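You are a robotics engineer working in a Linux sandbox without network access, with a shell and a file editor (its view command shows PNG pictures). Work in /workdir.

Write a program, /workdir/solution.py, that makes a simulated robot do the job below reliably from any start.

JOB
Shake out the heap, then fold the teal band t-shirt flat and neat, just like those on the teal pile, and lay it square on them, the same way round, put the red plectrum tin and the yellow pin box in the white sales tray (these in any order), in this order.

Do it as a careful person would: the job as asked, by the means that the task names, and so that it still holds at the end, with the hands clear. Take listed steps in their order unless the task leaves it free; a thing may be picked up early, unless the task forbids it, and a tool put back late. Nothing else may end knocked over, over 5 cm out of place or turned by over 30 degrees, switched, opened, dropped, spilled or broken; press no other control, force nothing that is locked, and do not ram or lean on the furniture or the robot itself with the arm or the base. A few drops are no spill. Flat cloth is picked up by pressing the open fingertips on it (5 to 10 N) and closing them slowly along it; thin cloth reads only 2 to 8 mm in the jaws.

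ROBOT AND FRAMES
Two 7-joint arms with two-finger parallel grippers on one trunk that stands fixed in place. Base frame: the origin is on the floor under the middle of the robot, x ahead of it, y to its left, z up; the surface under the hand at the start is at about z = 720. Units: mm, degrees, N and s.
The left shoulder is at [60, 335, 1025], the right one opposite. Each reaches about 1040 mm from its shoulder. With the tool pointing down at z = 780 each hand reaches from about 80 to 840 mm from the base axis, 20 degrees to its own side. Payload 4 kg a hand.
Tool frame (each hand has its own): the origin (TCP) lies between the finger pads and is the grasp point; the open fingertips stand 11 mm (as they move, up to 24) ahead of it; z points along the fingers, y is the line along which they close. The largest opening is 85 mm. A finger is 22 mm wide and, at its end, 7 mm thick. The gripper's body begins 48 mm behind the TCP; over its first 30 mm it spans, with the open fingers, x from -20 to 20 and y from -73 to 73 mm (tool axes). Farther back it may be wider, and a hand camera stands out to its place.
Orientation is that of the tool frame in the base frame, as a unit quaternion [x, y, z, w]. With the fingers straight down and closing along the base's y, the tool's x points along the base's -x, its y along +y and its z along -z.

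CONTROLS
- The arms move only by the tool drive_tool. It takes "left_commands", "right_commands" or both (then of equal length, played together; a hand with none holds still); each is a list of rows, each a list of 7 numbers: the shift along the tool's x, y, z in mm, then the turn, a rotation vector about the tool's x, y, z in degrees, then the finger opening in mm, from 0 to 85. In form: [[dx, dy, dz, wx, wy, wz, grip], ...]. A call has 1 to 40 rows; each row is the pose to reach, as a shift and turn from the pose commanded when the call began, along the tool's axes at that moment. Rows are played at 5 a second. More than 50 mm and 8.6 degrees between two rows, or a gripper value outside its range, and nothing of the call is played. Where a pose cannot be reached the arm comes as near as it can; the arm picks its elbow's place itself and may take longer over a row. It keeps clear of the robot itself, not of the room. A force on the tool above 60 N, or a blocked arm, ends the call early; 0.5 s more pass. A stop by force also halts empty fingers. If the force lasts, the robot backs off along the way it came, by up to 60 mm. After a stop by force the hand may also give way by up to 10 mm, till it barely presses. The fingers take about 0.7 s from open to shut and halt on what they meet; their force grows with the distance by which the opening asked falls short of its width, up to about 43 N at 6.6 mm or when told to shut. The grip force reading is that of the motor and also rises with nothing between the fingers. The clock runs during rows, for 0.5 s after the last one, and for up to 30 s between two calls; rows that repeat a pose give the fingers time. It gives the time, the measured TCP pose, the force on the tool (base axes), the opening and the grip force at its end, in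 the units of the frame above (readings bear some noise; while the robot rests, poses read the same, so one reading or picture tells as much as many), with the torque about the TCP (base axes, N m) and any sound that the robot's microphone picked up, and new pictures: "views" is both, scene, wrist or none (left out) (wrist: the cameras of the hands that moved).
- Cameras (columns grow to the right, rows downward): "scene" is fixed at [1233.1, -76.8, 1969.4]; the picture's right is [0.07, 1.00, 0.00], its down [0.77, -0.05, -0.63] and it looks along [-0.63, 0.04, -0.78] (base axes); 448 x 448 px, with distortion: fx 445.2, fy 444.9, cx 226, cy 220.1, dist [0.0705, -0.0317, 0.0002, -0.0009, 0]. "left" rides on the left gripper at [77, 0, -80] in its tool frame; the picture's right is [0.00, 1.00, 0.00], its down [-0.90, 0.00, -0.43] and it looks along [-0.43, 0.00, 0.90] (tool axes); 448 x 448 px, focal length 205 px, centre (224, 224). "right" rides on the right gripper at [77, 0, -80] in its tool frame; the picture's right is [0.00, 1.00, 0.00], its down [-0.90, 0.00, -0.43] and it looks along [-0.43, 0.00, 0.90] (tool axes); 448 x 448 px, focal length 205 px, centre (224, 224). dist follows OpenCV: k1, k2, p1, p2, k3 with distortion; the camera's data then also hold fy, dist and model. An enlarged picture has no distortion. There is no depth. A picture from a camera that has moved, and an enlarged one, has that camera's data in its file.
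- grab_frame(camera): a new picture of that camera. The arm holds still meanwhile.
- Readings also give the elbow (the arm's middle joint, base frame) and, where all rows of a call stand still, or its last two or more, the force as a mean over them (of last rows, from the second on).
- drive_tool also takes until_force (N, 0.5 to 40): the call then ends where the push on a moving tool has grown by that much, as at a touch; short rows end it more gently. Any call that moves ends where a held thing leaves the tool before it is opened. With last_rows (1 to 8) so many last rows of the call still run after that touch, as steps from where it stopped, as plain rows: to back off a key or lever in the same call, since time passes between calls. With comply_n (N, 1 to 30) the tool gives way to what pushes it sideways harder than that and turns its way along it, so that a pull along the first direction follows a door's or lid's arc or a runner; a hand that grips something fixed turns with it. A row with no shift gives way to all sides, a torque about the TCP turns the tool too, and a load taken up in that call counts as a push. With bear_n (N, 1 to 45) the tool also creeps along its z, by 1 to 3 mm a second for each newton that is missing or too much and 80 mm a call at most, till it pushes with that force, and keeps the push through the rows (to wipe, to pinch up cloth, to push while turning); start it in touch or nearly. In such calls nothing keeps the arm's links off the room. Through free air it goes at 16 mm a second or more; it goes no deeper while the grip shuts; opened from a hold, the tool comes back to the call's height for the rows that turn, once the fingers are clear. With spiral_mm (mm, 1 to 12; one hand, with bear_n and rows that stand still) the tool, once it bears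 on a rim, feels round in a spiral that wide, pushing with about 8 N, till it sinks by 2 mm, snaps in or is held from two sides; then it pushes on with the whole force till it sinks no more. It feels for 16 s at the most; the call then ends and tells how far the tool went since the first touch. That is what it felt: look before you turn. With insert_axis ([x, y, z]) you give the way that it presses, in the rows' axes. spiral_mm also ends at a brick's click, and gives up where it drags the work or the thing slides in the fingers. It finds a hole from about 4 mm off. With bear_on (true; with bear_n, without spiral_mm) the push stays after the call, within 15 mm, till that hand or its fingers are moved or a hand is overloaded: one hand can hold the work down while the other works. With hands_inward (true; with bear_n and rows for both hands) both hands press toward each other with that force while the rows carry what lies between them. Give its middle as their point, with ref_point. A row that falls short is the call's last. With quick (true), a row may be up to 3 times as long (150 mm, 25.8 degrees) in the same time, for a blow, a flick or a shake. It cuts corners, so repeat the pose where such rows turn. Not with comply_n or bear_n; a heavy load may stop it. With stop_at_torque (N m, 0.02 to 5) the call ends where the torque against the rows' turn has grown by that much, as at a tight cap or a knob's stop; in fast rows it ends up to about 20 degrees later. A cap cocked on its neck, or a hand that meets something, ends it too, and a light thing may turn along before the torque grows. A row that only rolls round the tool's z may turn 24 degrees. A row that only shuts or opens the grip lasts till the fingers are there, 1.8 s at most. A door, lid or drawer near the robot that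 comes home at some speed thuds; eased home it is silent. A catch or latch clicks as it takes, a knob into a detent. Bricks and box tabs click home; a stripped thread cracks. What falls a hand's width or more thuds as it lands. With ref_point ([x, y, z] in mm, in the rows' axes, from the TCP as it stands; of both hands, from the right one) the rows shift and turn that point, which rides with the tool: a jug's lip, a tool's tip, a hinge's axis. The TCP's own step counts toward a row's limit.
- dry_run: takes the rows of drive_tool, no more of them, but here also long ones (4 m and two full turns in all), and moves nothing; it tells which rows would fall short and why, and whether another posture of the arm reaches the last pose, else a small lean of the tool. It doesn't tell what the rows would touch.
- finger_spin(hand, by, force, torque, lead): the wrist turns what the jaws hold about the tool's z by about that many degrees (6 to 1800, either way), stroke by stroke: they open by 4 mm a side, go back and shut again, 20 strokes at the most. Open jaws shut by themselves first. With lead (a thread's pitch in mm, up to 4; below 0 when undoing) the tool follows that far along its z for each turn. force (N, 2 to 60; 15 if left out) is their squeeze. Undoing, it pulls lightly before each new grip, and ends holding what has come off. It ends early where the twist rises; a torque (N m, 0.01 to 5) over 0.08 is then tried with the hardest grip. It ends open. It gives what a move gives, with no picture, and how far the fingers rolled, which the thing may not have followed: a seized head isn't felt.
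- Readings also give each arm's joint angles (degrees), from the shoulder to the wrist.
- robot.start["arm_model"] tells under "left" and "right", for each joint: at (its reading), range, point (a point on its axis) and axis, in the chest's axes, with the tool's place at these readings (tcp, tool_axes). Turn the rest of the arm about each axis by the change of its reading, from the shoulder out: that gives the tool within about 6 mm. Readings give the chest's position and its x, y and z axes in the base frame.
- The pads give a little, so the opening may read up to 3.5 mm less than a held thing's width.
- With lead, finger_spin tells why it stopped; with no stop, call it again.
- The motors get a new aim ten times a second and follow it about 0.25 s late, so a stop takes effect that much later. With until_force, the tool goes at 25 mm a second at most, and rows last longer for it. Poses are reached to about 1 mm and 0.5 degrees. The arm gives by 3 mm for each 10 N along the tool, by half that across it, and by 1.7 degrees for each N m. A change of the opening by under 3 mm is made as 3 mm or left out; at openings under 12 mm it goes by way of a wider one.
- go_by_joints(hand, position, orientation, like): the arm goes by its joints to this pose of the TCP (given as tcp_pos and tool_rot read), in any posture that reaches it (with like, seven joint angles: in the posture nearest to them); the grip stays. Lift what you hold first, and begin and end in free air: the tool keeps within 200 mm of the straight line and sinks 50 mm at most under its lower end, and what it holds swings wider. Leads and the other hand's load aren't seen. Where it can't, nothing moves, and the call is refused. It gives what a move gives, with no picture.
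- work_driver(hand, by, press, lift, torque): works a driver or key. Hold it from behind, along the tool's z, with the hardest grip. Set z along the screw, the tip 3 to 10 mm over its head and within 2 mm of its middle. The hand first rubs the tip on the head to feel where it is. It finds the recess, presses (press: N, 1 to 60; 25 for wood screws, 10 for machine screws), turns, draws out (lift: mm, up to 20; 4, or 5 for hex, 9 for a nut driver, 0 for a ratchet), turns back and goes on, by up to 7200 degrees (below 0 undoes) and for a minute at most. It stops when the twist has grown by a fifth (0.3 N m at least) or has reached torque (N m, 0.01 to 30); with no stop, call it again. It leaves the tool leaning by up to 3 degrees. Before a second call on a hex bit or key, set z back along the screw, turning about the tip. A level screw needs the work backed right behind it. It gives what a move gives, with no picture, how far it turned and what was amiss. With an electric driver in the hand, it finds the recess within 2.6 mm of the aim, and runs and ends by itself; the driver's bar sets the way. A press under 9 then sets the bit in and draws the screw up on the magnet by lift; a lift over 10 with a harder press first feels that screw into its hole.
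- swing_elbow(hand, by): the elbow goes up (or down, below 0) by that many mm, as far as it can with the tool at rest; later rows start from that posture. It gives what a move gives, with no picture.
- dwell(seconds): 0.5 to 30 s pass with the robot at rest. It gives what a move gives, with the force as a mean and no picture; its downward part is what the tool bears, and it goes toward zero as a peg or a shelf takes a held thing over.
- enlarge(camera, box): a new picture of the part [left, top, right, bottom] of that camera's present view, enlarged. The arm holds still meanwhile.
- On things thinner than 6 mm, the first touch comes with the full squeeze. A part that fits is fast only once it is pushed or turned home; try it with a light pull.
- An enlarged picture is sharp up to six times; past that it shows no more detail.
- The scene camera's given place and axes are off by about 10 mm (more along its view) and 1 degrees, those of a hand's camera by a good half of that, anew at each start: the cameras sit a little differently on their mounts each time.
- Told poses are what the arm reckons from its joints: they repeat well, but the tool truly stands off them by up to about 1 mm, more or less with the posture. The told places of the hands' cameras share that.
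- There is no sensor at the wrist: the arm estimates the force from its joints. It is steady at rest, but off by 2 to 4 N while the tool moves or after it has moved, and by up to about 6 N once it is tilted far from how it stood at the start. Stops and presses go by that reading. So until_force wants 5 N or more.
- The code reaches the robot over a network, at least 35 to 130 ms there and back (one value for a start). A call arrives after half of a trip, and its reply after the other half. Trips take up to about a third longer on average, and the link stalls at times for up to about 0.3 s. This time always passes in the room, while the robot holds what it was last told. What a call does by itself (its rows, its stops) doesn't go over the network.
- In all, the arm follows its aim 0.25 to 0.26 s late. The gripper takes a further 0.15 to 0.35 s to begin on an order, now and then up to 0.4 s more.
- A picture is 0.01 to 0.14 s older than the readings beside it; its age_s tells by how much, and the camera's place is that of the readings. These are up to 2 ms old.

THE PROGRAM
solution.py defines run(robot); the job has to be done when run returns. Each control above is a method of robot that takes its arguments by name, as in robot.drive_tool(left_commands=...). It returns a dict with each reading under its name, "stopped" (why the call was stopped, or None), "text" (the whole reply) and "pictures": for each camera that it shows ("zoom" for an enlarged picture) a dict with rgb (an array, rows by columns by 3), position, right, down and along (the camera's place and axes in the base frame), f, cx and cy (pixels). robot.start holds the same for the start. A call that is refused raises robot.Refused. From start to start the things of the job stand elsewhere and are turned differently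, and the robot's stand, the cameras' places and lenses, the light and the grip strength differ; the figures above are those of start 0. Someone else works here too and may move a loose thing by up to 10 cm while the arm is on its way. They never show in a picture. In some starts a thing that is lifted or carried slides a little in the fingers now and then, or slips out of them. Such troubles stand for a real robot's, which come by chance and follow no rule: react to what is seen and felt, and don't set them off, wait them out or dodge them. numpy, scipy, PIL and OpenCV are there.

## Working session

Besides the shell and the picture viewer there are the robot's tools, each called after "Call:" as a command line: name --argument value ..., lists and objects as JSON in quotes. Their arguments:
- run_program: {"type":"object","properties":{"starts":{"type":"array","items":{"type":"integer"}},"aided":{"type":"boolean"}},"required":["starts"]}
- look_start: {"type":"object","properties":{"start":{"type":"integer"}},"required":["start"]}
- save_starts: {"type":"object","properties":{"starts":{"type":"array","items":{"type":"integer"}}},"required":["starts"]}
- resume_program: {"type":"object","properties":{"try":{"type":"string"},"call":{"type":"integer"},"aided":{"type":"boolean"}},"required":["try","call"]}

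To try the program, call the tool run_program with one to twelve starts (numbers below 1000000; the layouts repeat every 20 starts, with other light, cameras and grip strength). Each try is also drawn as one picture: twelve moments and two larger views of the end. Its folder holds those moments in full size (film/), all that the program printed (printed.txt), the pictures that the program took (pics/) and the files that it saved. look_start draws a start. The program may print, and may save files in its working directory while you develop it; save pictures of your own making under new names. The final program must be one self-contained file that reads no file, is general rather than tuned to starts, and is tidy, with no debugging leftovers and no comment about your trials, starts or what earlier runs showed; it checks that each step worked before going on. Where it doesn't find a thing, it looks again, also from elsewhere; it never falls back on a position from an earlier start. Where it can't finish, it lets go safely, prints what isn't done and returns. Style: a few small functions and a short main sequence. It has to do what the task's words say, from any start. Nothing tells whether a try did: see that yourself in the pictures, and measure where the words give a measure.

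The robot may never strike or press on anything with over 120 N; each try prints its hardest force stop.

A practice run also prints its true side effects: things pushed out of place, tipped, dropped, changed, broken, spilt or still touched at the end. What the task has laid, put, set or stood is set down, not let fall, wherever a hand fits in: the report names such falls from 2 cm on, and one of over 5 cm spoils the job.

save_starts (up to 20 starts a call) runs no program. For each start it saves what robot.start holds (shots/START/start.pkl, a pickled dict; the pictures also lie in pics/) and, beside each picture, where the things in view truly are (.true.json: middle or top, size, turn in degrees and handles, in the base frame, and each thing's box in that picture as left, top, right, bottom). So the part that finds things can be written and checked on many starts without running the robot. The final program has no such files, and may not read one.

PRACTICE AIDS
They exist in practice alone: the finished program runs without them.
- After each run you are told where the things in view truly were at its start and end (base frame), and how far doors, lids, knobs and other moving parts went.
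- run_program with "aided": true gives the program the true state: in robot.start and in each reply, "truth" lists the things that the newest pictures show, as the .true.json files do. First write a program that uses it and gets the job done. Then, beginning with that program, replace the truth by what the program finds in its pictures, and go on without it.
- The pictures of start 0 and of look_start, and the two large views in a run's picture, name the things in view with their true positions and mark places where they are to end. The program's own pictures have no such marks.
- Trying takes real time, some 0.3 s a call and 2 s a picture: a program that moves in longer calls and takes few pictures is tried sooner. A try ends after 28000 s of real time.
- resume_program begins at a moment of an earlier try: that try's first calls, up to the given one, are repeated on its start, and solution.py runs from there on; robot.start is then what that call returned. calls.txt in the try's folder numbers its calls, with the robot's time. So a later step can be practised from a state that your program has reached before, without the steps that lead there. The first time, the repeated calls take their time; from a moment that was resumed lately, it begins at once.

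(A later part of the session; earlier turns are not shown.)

```bash
cd /workdir && wc -l dev/{motion,vision,calib,survey1,survey2,survey3,shape,cloth,things,steps,dbg}.py && cat dev/motion.py
```

```text
  195 dev/motion.py
  131 dev/vision.py
   41 dev/calib.py
   16 dev/survey1.py
   38 dev/survey2.py
  101 dev/survey3.py
  101 dev/shape.py
  435 dev/cloth.py
   58 dev/things.py
  215 dev/steps.py
  100 dev/dbg.py
 1431 total
from contextlib import suppress
from itertools import combinations, product

import cv2
import numpy as np
from scipy import ndimage, optimize
from scipy.spatial.transform import Rotation

HANDS = ("left", "right")
SIDE = {"left": 1, "right": -1}
OTHER = {"left": "right", "right": "left"}
UPPER_ARM, FOREARM, HAND_LENGTH = 421.0, 314.0, 334.0
TIPS = np.array([0.0, 0.0, 24.0])
LONGEST_REACH = 712.0
TABLE_GUESS = 720.0
EASY_POSTURE = [0, 20, 0, 80, 0, 80, 0]


class Trouble(Exception):
    """A step did not work."""


def unit(v):
    v = np.asarray(v, float)
    return v / max(np.linalg.norm(v), 1e-9)


def heading(degrees):
    return np.array([np.cos(np.radians(degrees)), np.sin(np.radians(degrees))])


def bearing(v):
    return float(np.degrees(np.arctan2(v[1], v[0])))


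def wrap(degrees):
    return (degrees + 180.0) % 360.0 - 180.0


def leftward(v):
    return np.array([-v[1], v[0]])


def at(xy, z):
    return np.array([xy[0], xy[1], z], float)


def tool_rotation(yaw, lean):
    """Fingers down, turned by yaw, then leaning so that they point toward lean (degrees, as a level vector)."""
    return (Rotation.from_rotvec([lean[1], -lean[0], 0], degrees=True)
            * Rotation.from_euler("yz", [180, yaw], degrees=True))


def finger_axis(leans):
    angles = np.linalg.norm(leans, axis=-1, keepdims=True)
    return np.concatenate([np.radians(leans) * np.sinc(angles / 180), -np.cos(np.radians(angles))], axis=-1)


class Pose:
    """The place of the shut fingertips, yaw, lean and opening. What is None is kept; the lean is then chosen by reach."""

    def __init__(self, place=None, yaw=None, lean=None, grip=None, step=110.0):
        self.place, self.yaw, self.lean, self.grip, self.step = place, yaw, lean, grip, step


class Arms:
    """Moves both hands through poses given in the base frame."""

    def __init__(self, robot):
        self.robot, self.reading = robot, dict(robot.start)
        model, pictures = robot.start["arm_model"], robot.start["pictures"]
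        self.lens = {h: dict(focal=pictures[h]["f"], middle=np.array([pictures[h]["cx"], pictures[h]["cy"]]),
                             size=len(pictures[h]["rgb"])) for h in HANDS}
        chest, axes = np.array(self.reading["chest position"]), np.array(self.reading["chest axes"])
        self.shoulder = {h: chest + np.array(model[h]["point"][1]) @ axes for h in HANDS}
        self.grip = {h: 85.0 if self.opening(h) > 15 else 0.0 for h in HANDS}

    def opening(self, hand):
        return self.reading[hand + "_opening"]

    def rotation(self, hand):
        return Rotation.from_quat(self.reading[hand + "_tool_rot"])

    def place(self, hand):
        return self.reading[hand + "_tcp_pos"] + self.rotation(hand).apply(TIPS)

    def outward(self, hand, place):
        return unit(np.asarray(place)[:2] - self.shoulder[hand][:2])

    def pose(self, hand):
        rotation = self.rotation(hand)
        z = rotation.apply([0, 0, 1])
        lean = unit(z[:2]) * np.degrees(np.arccos(np.clip(-z[2], -1, 1)))
        yaw = bearing((rotation.inv() * tool_rotation(0, lean)).apply([1, 0, 0]))
        middle = bearing(self.outward(hand, self.place(hand))) + SIDE[hand] * (180 - self.reading[hand + "_joint angles"][6])
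        return Pose(self.place(hand), middle + wrap(yaw - middle), lean, self.grip[hand])

    def easy_yaw(self, hand, place, closing=None):
        """The yaw that has the camera on the far side and, if given, the fingers closing along that level line."""
        middle = bearing(self.outward(hand, place)) + SIDE[hand] * 180
        return middle if closing is None else middle + (bearing(closing) - 90 - middle + 90) % 180 - 90

    def strain(self, hand, place, leans):
        """How near the arm comes to being folded up or upright, where it winds itself up; not a number if out of reach."""
        axes = finger_axis(leans)
        arm = place - HAND_LENGTH * axes - self.shoulder[hand]
        span = np.linalg.norm(arm, axis=-1)
        at_wrist, at_shoulder = (np.arccos(np.clip((span ** 2 + a ** 2 - b ** 2) / (2 * span * a), -1, 1))
                                 for a, b in ((FOREARM, UPPER_ARM), (UPPER_ARM, FOREARM)))
        bend = np.degrees(np.arccos(np.clip((arm * axes).sum(axis=-1) / span, -1, 1)) - 0.5 * at_wrist)
        rise = np.degrees(np.arcsin(arm[..., 2] / span) + at_shoulder)
        return np.where((280 < span) & (span < LONGEST_REACH) & (bend < 106), np.maximum(0, np.maximum(rise - 75, (340 - span) / 4)), np.nan)

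    def least_lean(self, hand, place, way=None, lean=(0, 0), most=100, care=0.0):
        """The lean, with as little added along way as brings place into reach and, with care, eases the arm; else None."""
        extras = np.arange(-min(most, 30), most + 1)
        leans = lean + np.outer(extras, self.outward(hand, place) if way is None else way)
        costs = np.abs(extras) + care * self.strain(hand, place, leans)
        return None if np.isnan(costs).all() else leans[np.nanargmin(costs)]

    def complete(self, hand, goal, before):
        place = before.place if goal.place is None else np.asarray(goal.place, float)
        lean = before.lean if goal.lean is None and goal.place is None else goal.lean
        wishes = [] if lean is None else [dict(lean=share * np.asarray(lean), most=45) for share in (1, 0.5)]
        leans = (self.least_lean(hand, place, **wish) for wish in [*wishes, dict(care=3)])
        lean = next((found for found in leans if found is not None), None)
        if lean is None:
            raise Trouble(f"the {hand} hand does not reach {place.round()}")
        return Pose(place, before.yaw if goal.yaw is None else goal.yaw, lean,
                    before.grip if goal.grip is None else goal.grip, goal.step)

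    def between(self, hand, a, b, share):
        place, lean = a.place + share * (b.place - a.place), a.lean + share * (b.lean - a.lean)
        eased = self.least_lean(hand, place, lean=lean)
        return Pose(place, a.yaw + share * (b.yaw - a.yaw), lean if eased is None else eased, b.grip)

    def move(self, goals, turn=20.0):
        """Takes each hand through its list of poses, both in step."""
        now = {h: self.pose(h) for h in goals}
        paths = {h: [] for h in goals}
        for k in range(max(map(len, goals.values()))):
            aim = {h: self.complete(h, g[k] if k < len(g) else Pose(), now[h]) for h, g in goals.items()}
            count = int(np.ceil(max(max(np.linalg.norm(aim[h].place - now[h].place) / aim[h].step, 1,
                                        np.hypot(aim[h].yaw - now[h].yaw, np.linalg.norm(aim[h].lean - now[h].lean)) / turn)
                                    for h in goals)))
            for h in goals:
                paths[h] += [self.between(h, now[h], aim[h], (i + 1) / count) for i in range(count)]
            now = aim
        self.play(paths, quick=True)
        self.arrive(now)

    def arrive(self, ends):
        """Where hands are off their end poses, lets them come to rest and then makes up for the remainder."""
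        def gap():
            return max(np.linalg.norm(self.place(h) - end.place) for h, end in ends.items())

        if gap() > 8:
            self.play({h: [self.pose(h)] for h in ends}, quick=True)
        if 8 < gap() < 60:
            self.play({h: [end] for h, end in ends.items()}, quick=True)
        if gap() > 15:
            raise Trouble(f"a hand stopped {gap():.0f} mm short")

    def play(self, paths, **options):
        for first in range(0, max(map(len, paths.values())), 40):
            rows = {}
            for hand, path in paths.items():
                back, origin = self.rotation(hand).inv(), self.reading[hand + "_tcp_pos"]
                part = path[first:first + 40]
                rows[hand + "_commands"] = [[*back.apply(p.place - TIPS[2] * finger_axis(p.lean) - origin).tolist(),
                                             *(back * tool_rotation(p.yaw, p.lean)).as_rotvec(degrees=True).tolist(),
                                             float(p.grip)] for p in part]
                self.grip[hand] = part[-1].grip
            reply = self.call("drive_tool", views="none", **rows, **options)
            if reply["stopped"] and "until_force" not in options:
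                raise Trouble(reply["stopped"])
        return reply

    def call(self, control, **arguments):
        try:
            reply = getattr(self.robot, control)(**arguments)
        except self.robot.Refused as refusal:
            raise Trouble(f"the robot refused: {refusal}") from refusal
        self.reading.update(reply)
        return reply

    def twisted(self, hand):
        joints = self.reading[hand + "_joint angles"]
        return max(abs(joints[k]) for k in (0, 2, 4)) > 105 or min(joints[1], joints[5]) < -25

    def untwist(self, hand, pose):
        """Goes to the pose by the joints, into an easy posture."""
        rotation = tool_rotation(pose.yaw, self.least_lean(hand, pose.place))
        self.call("go_by_joints", hand=hand, position=(pose.place - rotation.apply(TIPS)).tolist(),
                  orientation=rotation.as_quat().tolist(), like=EASY_POSTURE)
```

```bash
cd /workdir && cat dev/cloth.py
```

```text
# ---------------------------------------------------------------- handling cloth

PINCH_WIDTH = 36.0
NOWHERE = np.zeros(2)


class Job:
    """What the steps share: arms, cameras, the table, the places to work on it and the latest sight of the shirt."""

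    def __init__(self, arms):
        self.arms, self.eyes = arms, Eyes(arms)
        self.bench, self.heap, near = survey(arms, self.eyes, arms.robot.start["pictures"])
        self.heap_hand = max(HANDS, key=lambda h: SIDE[h] * (self.heap - near) @ self.bench.left)
        self.pile = Pile(self, OTHER[self.heap_hand], near)
        self.work = work_place(arms, self.bench)
        self.outline = None

    def look(self, middle=None, radius=340, hands=HANDS, height=3):
        middle = self.work.spot(200, 0) if middle is None else middle
        views = look_down(self.eyes, self.bench.above(middle, 0), self.bench.left, radius, hands)
        try:
            self.outline = Outline(views, self.bench, middle, height)
        except Trouble:
            self.outline = Outline([self.eyes.whole(h) for h in hands], self.bench, middle, height)
        return self.outline

    def rest(self, hand):
        return [Pose(self.arms.place(hand) + [0, 0, 60]), rest_pose(self.arms, hand, self.bench.above(self.bench.origin, 0))]

    def ease(self, hands):
        """Brings those of these empty hands whose arms have wound themselves up to rest in an easy posture."""
        if twisted := [h for h in hands if self.arms.twisted(h)]:
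            with suppress(Trouble):
                self.arms.move({h: self.rest(h) for h in hands})
            for hand in twisted:
                with suppress(Trouble):
                    self.arms.untwist(hand, self.rest(hand)[-1])


def work_place(arms, bench):
    """The frame that leaves the flat shirt the most room and has its ends within easy reach."""
    rim = np.array([(30, 130), (85, 250), (130, 235), (170, 200), (250, 160), (340, 160), (420, 160)])
    rim, grips = np.vstack([rim, rim * [1, -1]]), np.array([(30, 76), (410, 140)])

    def cost(frame):
        places = frame.spot(*rim.T)
        crowding = np.maximum(0, 45 - bench.lookup(bench.gaps, places)) * (1 + 2 * bench.lookup(bench.board, places))
        spans = np.array([np.linalg.norm(frame.spot(*(grips * [1, SIDE[h]]).T) - arms.shoulder[h][:2], axis=1) for h in HANDS])
        return (np.sqrt(np.mean(crowding ** 2)) + 0.15 * max(0, spans.max() - 720) + 0.5 * max(0, 320 - spans.min())
                + 0.02 * bench.depth(frame.origin))

    return min((Frame(bench.spot(depth, side), bench.ahead) for depth in range(30, 200, 15) for side in range(-150, 151, 10)), key=cost)


def move_both(arms, *stages):
    arms.move({h: [stage[h] for stage in stages] for h in HANDS})


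def pinch_pose(job, hand, place, closing, width=PINCH_WIDTH):
    """The pose on the table that closes most nearly along that line, leans least and keeps clear of things."""
    arms, choices = job.arms, []
    for turn in range(-120, 121, 5):
        yaw = arms.easy_yaw(hand, place, closing) + turn
        lean = arms.least_lean(hand, job.bench.above(place, 0), -heading(yaw), most=62, care=1)
        if lean is not None:
            fingers = job.bench.clearance([place + way * (width / 2 + 8) * heading(yaw + 90) for way in (-1, 0, 1)])
            camera = job.bench.lookup(job.bench.board, np.array([place - 80 * heading(yaw)]))[0]
            cost = abs((turn + 90) % 180 - 90) + 0.7 * np.hypot(*lean) + 4 * max(0, 20 - fingers) + 60 * camera + 0.01 * abs(turn)
            choices.append((cost, Pose(job.bench.above(place, tip_drop(lean)), yaw, lean, width)))
    if not choices:
        raise Trouble(f"the {hand} hand does not reach the cloth")
    return min(choices, key=lambda choice: choice[0])[1]


def pinch(job, poses, thickness=3.0, holding=(), inward=None):
    """Presses the open fingertips on the cloth and closes them slowly along it; the finger toward inward stays put."""
    arms = job.arms
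    goals = {h: [Pose(p.place + [0, 0, rise], p.yaw, p.lean, p.grip) for rise in (70, thickness)] for h, p in poses.items()}
    idle = {h: job.rest(h) for h in HANDS if h not in holding and h not in poses}
    if any(SIDE[h] * (arms.place(h) - poses[OTHER[h]].place)[:2] @ job.bench.left < 300 for h in idle):
        arms.move(idle)
    arms.move({**idle, **goals})
    press = dict(bear_n=8, insert_axis=unit(sum(arms.rotation(h).inv().apply([0, 0, -1]) for h in poses)).tolist())
    for _ in range(3):
        reply = arms.play({h: [arms.pose(h)] * 3 for h in poses}, **press)
        if min(reply[h + "_ft_force"][2] for h in poses) > 3:
            break
    paths = {}
    for hand in poses:
        p = arms.pose(hand)
        closing = heading(p.yaw + 90)
        shift = closing * (0 if inward is None else closing @ inward[hand]) / 2
        openings = [*np.linspace(p.grip, 13, 6)[1:], 0, 0, 0, 0]
        gone = [0, *(p.grip - np.array(openings[:5])), p.grip - 8, p.grip - 4, p.grip - 4]
        paths[hand] = [Pose(p.place + at(k % 2 * heading(p.yaw) + gone[k] * shift, 0), p.yaw, p.lean, opening)
                       for k, opening in enumerate(openings)]
    arms.play(paths, **press)
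    check_hold(arms, poses)


def pinch_tips(job, tips, holding=()):
    pinch(job, {h: pinch_pose(job, h, corner + 18 * inward, leftward(inward)) for h, (corner, inward) in tips.items()}, 6, holding)


def check_hold(arms, hands):
    for hand in hands:
        if arms.opening(hand) < 0.8:
            raise Trouble(f"the {hand} hand holds no cloth")


def let_go(job, ways, width=PINCH_WIDTH):
    """Opens the hands and strokes each along its way, then draws it up."""
    goals = {}
    for hand, way in ways.items():
        p = job.arms.pose(hand)
        goals[hand] = [Pose(grip=width), Pose(), Pose(), Pose(p.place + at(way, 0), None, p.lean, step=12),
                       Pose(p.place + at(way, 75), None, p.lean, step=40)]
    job.arms.move(goals)
    job.ease(ways)


def retry(job, step, times=3):
    """Runs a step that begins with a pinch, again after a fresh look if the fingers come up empty."""
    for left in reversed(range(times)):
        try:
            return step()
        except Trouble:
            if not left:
                raise
            set_down(job)
            job.look()


def set_down(job):
    """Lowers any cloth in the hands onto the table's free part, lets it go and lifts the hands."""
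    arms, bench = job.arms, job.bench
    aloft = [h for h in HANDS if arms.grip[h] == 0 and arms.opening(h) > 0.8 and arms.place(h)[2] > bench.z + 80]
    with suppress(Trouble):
        if aloft:
            places = {h: job.work.spot(150, SIDE[h] * 130) for h in aloft}
            arms.move({h: [Pose(at(p, arms.place(h)[2]), step=60), Pose(bench.above(p, 50), step=60)] for h, p in places.items()})
    try:
        arms.move({h: [Pose(grip=50), Pose(), Pose(), Pose(arms.place(h) + [0, 0, 70], step=40)] for h in HANDS})
    except Trouble:
        for hand in 2 * HANDS:
            with suppress(Trouble):
                arms.move({hand: [Pose(at(arms.place(hand) + [0, 100 * SIDE[hand], 0], max(arms.place(hand)[2], bench.z + 160)), grip=50)]})
    job.ease(HANDS)


# ---------------------------------------------------------------- shaking out

def shake(job, hands, way):
    rests = {h: job.arms.pose(h) for h in hands}
    job.arms.move({h: [Pose(p.place + share * np.asarray(way), None, p.lean) for share in (1, 1, -1, -1, 1, 1, -1, -1, 0, 0)]
                   for h, p in rests.items()})
    check_hold(job.arms, hands)


def take_heap(job):
    """Takes hold of the heap's top, a little lower each time the fingers come up empty."""
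    arms, hand = job.arms, job.heap_hand
    for height in (60, 40, 20, 20):
        job.heap = job.look(job.heap, 200, [hand], 45).points.mean(axis=0)
        place = job.bench.above(job.heap, height)
        arms.move({hand: [Pose(place + [0, 0, 90], grip=50), Pose(place)] + [Pose(place - [0, 0, k], grip=0) for k in range(1, 6)]})
        if arms.opening(hand) > 0.8:
            return
    take_side(job, 1)


def take_off_pile(job):
    """Lifts the shirt off the pile and sets it down on the table."""
    arms, hand = job.arms, job.pile.hand
    place = at(job.pile.frame.spot(30, 0), job.pile.top + 30)
    pinch(job, {hand: Pose(place, arms.easy_yaw(hand, place), arms.least_lean(hand, place), PINCH_WIDTH)}, 15)
    arms.move({hand: [Pose(place + [0, 0, 340], step=50)]})
    job.pile.added = 0
    set_down(job)


def take_side(job, side):
    """Takes hold of the shirt, with the heap's hand, where it reaches farthest toward that hand's side (1) or the other (-1)."""
    hand = job.heap_hand
    way, shoulder = side * SIDE[hand] * job.bench.left - 0.3 * job.bench.ahead, job.arms.shoulder[hand][:2]

    def score(points):
        return points @ way - 3 * np.maximum(0, np.linalg.norm(points - shoulder, axis=1) - 900)

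    retry(job, lambda: pinch_tips(job, {hand: job.outline.tip(score)}))


def take_again(job):
    """Finds the shirt on the table, or else fetches it from the pile, and takes hold of it."""
    try:
        job.look()
    except Trouble:
        take_off_pile(job)
        job.look()
    take_side(job, -1)


def string_out(job, length, taker):
    """Lifts the shirt by one hand, shakes it and draws it out along the table; the taker then pinches the trailing tip."""
    arms, bench, hand = job.arms, job.bench, job.heap_hand
    middle = Frame(bench.spot(135, (job.work.origin - bench.origin) @ bench.left + 70 * SIDE[hand]), bench.ahead)
    start, end = (middle.spot(0, way * SIDE[hand] * (length / 2 - 20)) for way in (-1, 1))
    lifted = bench.above(start + 0.15 * (end - start), length + 20)
    arms.move({hand: [Pose(arms.place(hand) + [0, 0, 0.4 * length], step=60), Pose(lifted, arms.easy_yaw(hand, lifted), step=80)],
               OTHER[hand]: job.rest(OTHER[hand])})
    shake(job, [hand], [0, 0, 35])
    arms.move({hand: [Pose(at(lifted, bench.z + 0.85 * length), step=60), Pose(bench.above(end, 25), arms.easy_yaw(hand, end), step=60)]})
    check_hold(arms, [hand])
    if taker == hand:
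        let_go(job, {hand: NOWHERE})
    outline = job.look(start + 0.2 * (end - start), 230, [taker], 8)
    pinch_tips(job, {taker: outline.tip(lambda points: np.linalg.norm(points - end, axis=1))}, holding=[hand])


def farthest(job, frame, hand, side, along):
    """That distance along the frame, or less if the hand would not reach so far."""
    while np.linalg.norm(frame.spot(along, SIDE[hand] * side) - job.arms.shoulder[hand][:2]) > 978:
        along -= 3
    return along


def spread(job):
    """Lifts the shirt stretched between both hands, shakes it and draws it onto the table, toward the robot."""
    arms, bench, work = job.arms, job.bench, job.work
    half = 0.49 * np.linalg.norm(arms.place("left")[:2] - arms.place("right")[:2])
    near, far = max(40, 320 - work.origin @ work.axis), min(farthest(job, work, h, half, 455) for h in HANDS)

    def both(along, height):
        places = {h: bench.above(work.spot(along, SIDE[h] * half), height) for h in HANDS}
        return {h: Pose(p, arms.easy_yaw(h, p, bench.left), -15 * SIDE[h] * bench.left, step=60) for h, p in places.items()}

    move_both(arms, {h: Pose(arms.place(h) + [0, 0, 150], step=50) for h in HANDS}, both(150, 400))
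    shake(job, HANDS, at(45 * bench.ahead, 0))
    move_both(arms, both(far, 370), both(far, 330), both(near, 60))
    check_hold(arms, HANDS)
    let_go(job, {h: NOWHERE for h in HANDS})


def lay_from_hem(job, hem):
    """Lifts the shirt by the corners of its hem, shakes it and draws it onto the table again, over the near edge."""
    arms, bench, work, poses = job.arms, job.bench, job.work, {}
    for hand in HANDS:
        corner, _ = job.outline.tip(lambda points: hem.local(points) @ [-1, -SIDE[hand]] - 1000 * (hem.local(points)[:, 0] > 120))
        poses[hand] = pinch_pose(job, hand, corner + 15 * hem.axis + 16 * SIDE[hand] * hem.left, hem.left)
    pinch(job, poses)
    line = arms.place("left")[:2] - arms.place("right")[:2]
    half, turn = np.linalg.norm(line) / 2 + 3, wrap(bearing(work.left) - bearing(line))
    edge = -bench.depth(work.origin)
    near, far = max(edge - 60, 265 - work.origin @ work.axis), min(farthest(job, work, h, half, HEM - 12) for h in HANDS)
    low = 240 if near < edge - 20 else 400

    def both(along, height, step=60):
        return {h: Pose(bench.above(work.spot(along, SIDE[h] * half), height), poses[h].yaw + turn, step=step) for h in HANDS}

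    move_both(arms, {h: Pose(arms.place(h) + at(60 * hem.axis, 120), step=50) for h in HANDS}, both(120, 480))
    shake(job, HANDS, [0, 0, 30])
    move_both(arms, both(near, 480, 40), *[both(near, 480)] * 2, both(near, low, 50), both(near + 180, 0.55 * low, 40),
              both(far - 60, 50, 40), both(far, 18, 25))
    check_hold(arms, HANDS)
    let_go(job, {h: NOWHERE for h in HANDS})


def lies_flat(outline, frame):
    """Whether the outline nowhere falls much short of the flat shirt's at collar, sides and hem."""
    spots = np.array([(-1, 0), (-8, 40), (0, 60), (15, 94), *[(a, HALF_WIDTH) for a in (190, 260, 330)], *[(HEM - 10, b) for b in (0, 50, 100)]])
    return outline.depth_in(frame.spot(*np.vstack([spots, spots * [1, -1]]).T)).min() > -14


def shake_out(job, length):
    """From a hold by one hand: works along to two opposite tips of the shirt and spreads it between them."""
    string_out(job, length, job.heap_hand)
    string_out(job, 540, OTHER[job.heap_hand])
    spread(job)


def lay_flat(job):
    """Lays the spread shirt flat on its print, collar toward the robot. Gives its frame."""
    for turns_left in reversed(range(4)):
        outline = job.look()
        likeness, hem = outline.hem(-job.bench.ahead)
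        if likeness < 0.91:
            raise Trouble("the hem does not lie open")
        if not outline.print_shows and lies_flat(outline, frame := outline.shirt_frame(hem)):
            return frame
        if not turns_left:
            raise Trouble("the shirt would not lie flat on its print")
        if outline.print_shows:
            take_side(job, 1)
            shake_out(job, 540)
        else:
            lay_from_hem(job, hem)


# ---------------------------------------------------------------- folding

def turn_over(job, targets, height, rise, tilt=0):
    """Carries pinched edges in an arc to that height over their targets, and strokes them flat in letting go."""
    arms, goals, ways = job.arms, {}, {}
    for hand, target in targets.items():
        p = arms.pose(hand)
        lean = arms.complete(hand, Pose(job.bench.above(target, height), None, p.lean - tilt * unit(target - p.place[:2])), p).lean
        travel = job.bench.above(target, height + tip_drop(lean)) - p.place
        ways[hand] = unit(travel[:2])
        goals[hand] = [Pose(p.place + at(travel[:2] * (1 - np.cos(a)) / 2, rise * np.sin(a) + travel[2] * np.sin(a / 2)),
                            p.yaw, p.lean - tilt * a / np.pi * ways[hand], step=40) for a in np.linspace(0, np.pi, 9)[1:]]
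    arms.move(goals)
    check_hold(arms, targets)
    let_go(job, {h: 30 * way for h, way in ways.items()}, 24)


def pinch_sides(job, frame, places):
    """Pinches the shirt's side edges at these places, or further in where things lie close. Gives where, in the frame."""
    poses = {}
    for hand, place in places.items():
        outward = SIDE[hand] * frame.left
        while job.bench.clearance(place + 12 * outward) < 18 and (place - frame.origin) @ outward > 150:
            place = place - 5 * outward
        poses[hand] = pinch_pose(job, hand, place - 14 * outward, outward)
    pinch(job, poses, 6, inward={h: -SIDE[h] * frame.left for h in places})
    return {h: frame.local(job.arms.place(h)) * [1, SIDE[h]] for h in places}


def fold_corners(job, frame, half, hands):
    """Folds the sides in at the hem."""
    places = {h: job.outline.edge(frame.spot(farthest(job, frame, h, 30, 390), 0), SIDE[h] * frame.left) for h in hands}
    for hand, (along, side) in pinch_sides(job, frame, places).items():
        turn_over(job, {hand: frame.spot(along - 5, SIDE[hand] * (2 * half - max(side, 126) + 6))}, 22, 30)
        job.arms.move({hand: job.rest(hand)})


def fold_sleeves(job, frame, half, hands):
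    """Draws the sleeves out straight and folds them in."""
    tips = {h: job.outline.tip(lambda points: frame.local(points) @ [0, SIDE[h]])[0] for h in hands}
    held = {h: (along, max(side, 160)) for h, (along, side) in pinch_sides(job, frame, tips).items()}
    job.arms.move({h: [Pose(job.arms.place(h) + [0, 0, 15]), Pose(job.bench.above(frame.spot(along, SIDE[h] * (side + 8)), 20), step=15)]
                   for h, (along, side) in held.items()})
    check_hold(job.arms, hands)
    for hand, (along, side) in held.items():
        turn_over(job, {hand: frame.spot(along - 20, SIDE[hand] * (2 * half - side + 13))}, 27, 0.8 * (side - half) - 23)
        job.arms.move({hand: job.rest(hand)})


def fold_sides(job, frame, half):
    """Folds both sides in, at the hem and then at the sleeves, again where they are seen to lie out still."""
    for _ in range(7):
        corners, sleeves = ([h for h in HANDS if job.outline.reach(frame, SIDE[h], *part) > half + play]
                            for part, play in (((385, 430), 20), ((40, 170), 40)))
        if not corners and not sleeves:
            return
        try:
            fold_corners(job, frame, half, corners) if corners else fold_sleeves(job, frame, half, sleeves)
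        except Trouble as trouble:
            print(f"Trying again, as {trouble}.")
            set_down(job)
        job.look(height=10)
    raise Trouble("the sides would not stay folded")


def fold_in_half(job, frame, length):
    """Folds the collar over onto the hem, after drawing the strip nearer if that is far off."""
    arms, outline, poses = job.arms, job.outline, {}
    ends = [np.mean([outline.edge(frame.spot(along, 0), side * frame.left) for side in (1, -1)], axis=0) for along in (60, 380)]
    strip = Frame(ends[0], ends[1] - ends[0])
    for hand in HANDS:
        place = outline.edge(strip.spot(0, SIDE[hand] * 79), -strip.axis) + 14 * strip.axis
        lean = -15 * SIDE[hand] * strip.left
        poses[hand] = Pose(job.bench.above(place, tip_drop(lean)), bearing(strip.axis) + SIDE[hand] * 270, lean, 40)
    pinch(job, poses, 6, inward={h: strip.axis for h in HANDS})
    span = max(np.linalg.norm(strip.spot(HEM - 60, SIDE[h] * 150) - arms.shoulder[h][:2]) for h in HANDS)
    pull = max(0, min(span - 630, 170, strip.origin @ strip.axis - 330))
    arms.move({h: [Pose(arms.place(h) - at(pull * strip.axis, -6), p.yaw, p.lean, step=25)] for h, p in poses.items()})
    held = {h: strip.local(arms.place(h)) for h in HANDS}
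    end = np.mean([along for along, _ in held.values()]) + 2 * (length - 10)
    turn_over(job, {h: strip.spot(end, side + 6 * SIDE[h]) for h, (_, side) in held.items()}, 22, 65, 20)
    return Frame(strip.spot(end + 45 - length / 2, 0), strip.axis)


def find_packet(job, guess):
    """The frame and size of the folded shirt."""
    return box_round(job.look(guess.origin, 200, height=14).points, guess.axis)


def untidiness(outline, packet, size, model):
    """The packet's worst fault, as a share of what is allowed: in size, squareness, things sticking out, place of the collar."""
    if not outline.print_shows:
        return np.inf
    spots, printed = packet.local(outline.points), packet.local(outline.print)
    top = printed[printed[:, 0] > np.percentile(printed[:, 0], 98) - 35].mean(axis=0)
    collar = spots[np.abs(spots[:, 1]) < 40, 0].max() - top[0]
    return max(np.abs(size - model - [8, 4]).max() / 22, (1 - len(spots) * CELL ** 2 / size.prod()) / 0.09,
               (np.abs(spots[:, 1]).max() - size[1] / 2) / 15, abs(top[1]) / 22, (COLLAR_TO_PRINT - collar) / 20)


def fold(job, frame, allowed):
    """Folds the flat shirt to the size of those on the pile. Gives its frame and size."""
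    length, width = job.pile.size
    fold_sides(job, frame, width / 2 - 4)
    packet, size = find_packet(job, retry(job, lambda: fold_in_half(job, frame, length), 2))
    print(f"The folded shirt measures {size[0]:.0f} x {size[1]:.0f} mm, those on the pile {length:.0f} x {width:.0f} mm.")
    if untidiness(job.outline, packet, size, job.pile.size) > allowed:
        raise Trouble("the folded shirt is not like those on the pile")
    return packet, size


def carry(job, packet, size, goal, top):
    """Takes the folded shirt by both sides near the collar and lays it down at goal, folded edge first."""
    arms, along, fold, width, poses = job.arms, 125 - size[0] / 2, -size[0] / 2, size[1] / 2 - 42, {}
    for hand in HANDS:
        lean = -15 * SIDE[hand] * packet.left + 10 * packet.axis
        place = packet.spot(along, SIDE[hand] * (46 + width / 2))
        poses[hand] = Pose(job.bench.above(place, tip_drop(lean)), bearing(packet.axis) + 180 * SIDE[hand], lean, width)
    pinch(job, poses, 10, inward={h: -SIDE[h] * packet.left for h in HANDS})
    half, hang = np.linalg.norm(arms.place("left") - arms.place("right")) / 2 + 3, along - fold

    def both(frame, along, z, pitch, step=30):
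        pitch = min(pitch, np.degrees(np.arcsin(np.clip((frame.spot(along, 0) @ frame.axis - 240) / HAND_LENGTH, 0, 1))))
        return {h: Pose(at(frame.spot(along, SIDE[h] * half), z), bearing(frame.axis) + 180 * SIDE[h],
                        pitch * frame.axis - 15 * SIDE[h] * frame.left, step=step) for h in HANDS}

    high = top + hang + 45
    move_both(arms, *[both(packet, fold + hang * np.cos(a), job.bench.z + 12 + (hang - 10) * np.sin(a), 10 + 25 * a)
                      for a in np.radians([20, 45, 70, 90])],
              both(packet, fold, high, 50), both(goal, fold + 5, high, 50, 45), *[both(goal, fold + 5, high, 50)] * 2)
    check_hold(arms, HANDS)
    move_both(arms, *[both(goal, fold + 5 + (hang - 5) * np.sin(a), top + 14 + (hang - 20) * np.cos(a) ** 1.3, 50 - 18 * a, 20)
                      for a in np.radians([0, 15, 35, 60, 89])])
    check_hold(arms, HANDS)
    let_go(job, {h: at(30 * SIDE[h] * goal.left, 0)[:2] for h in HANDS}, 26)
```

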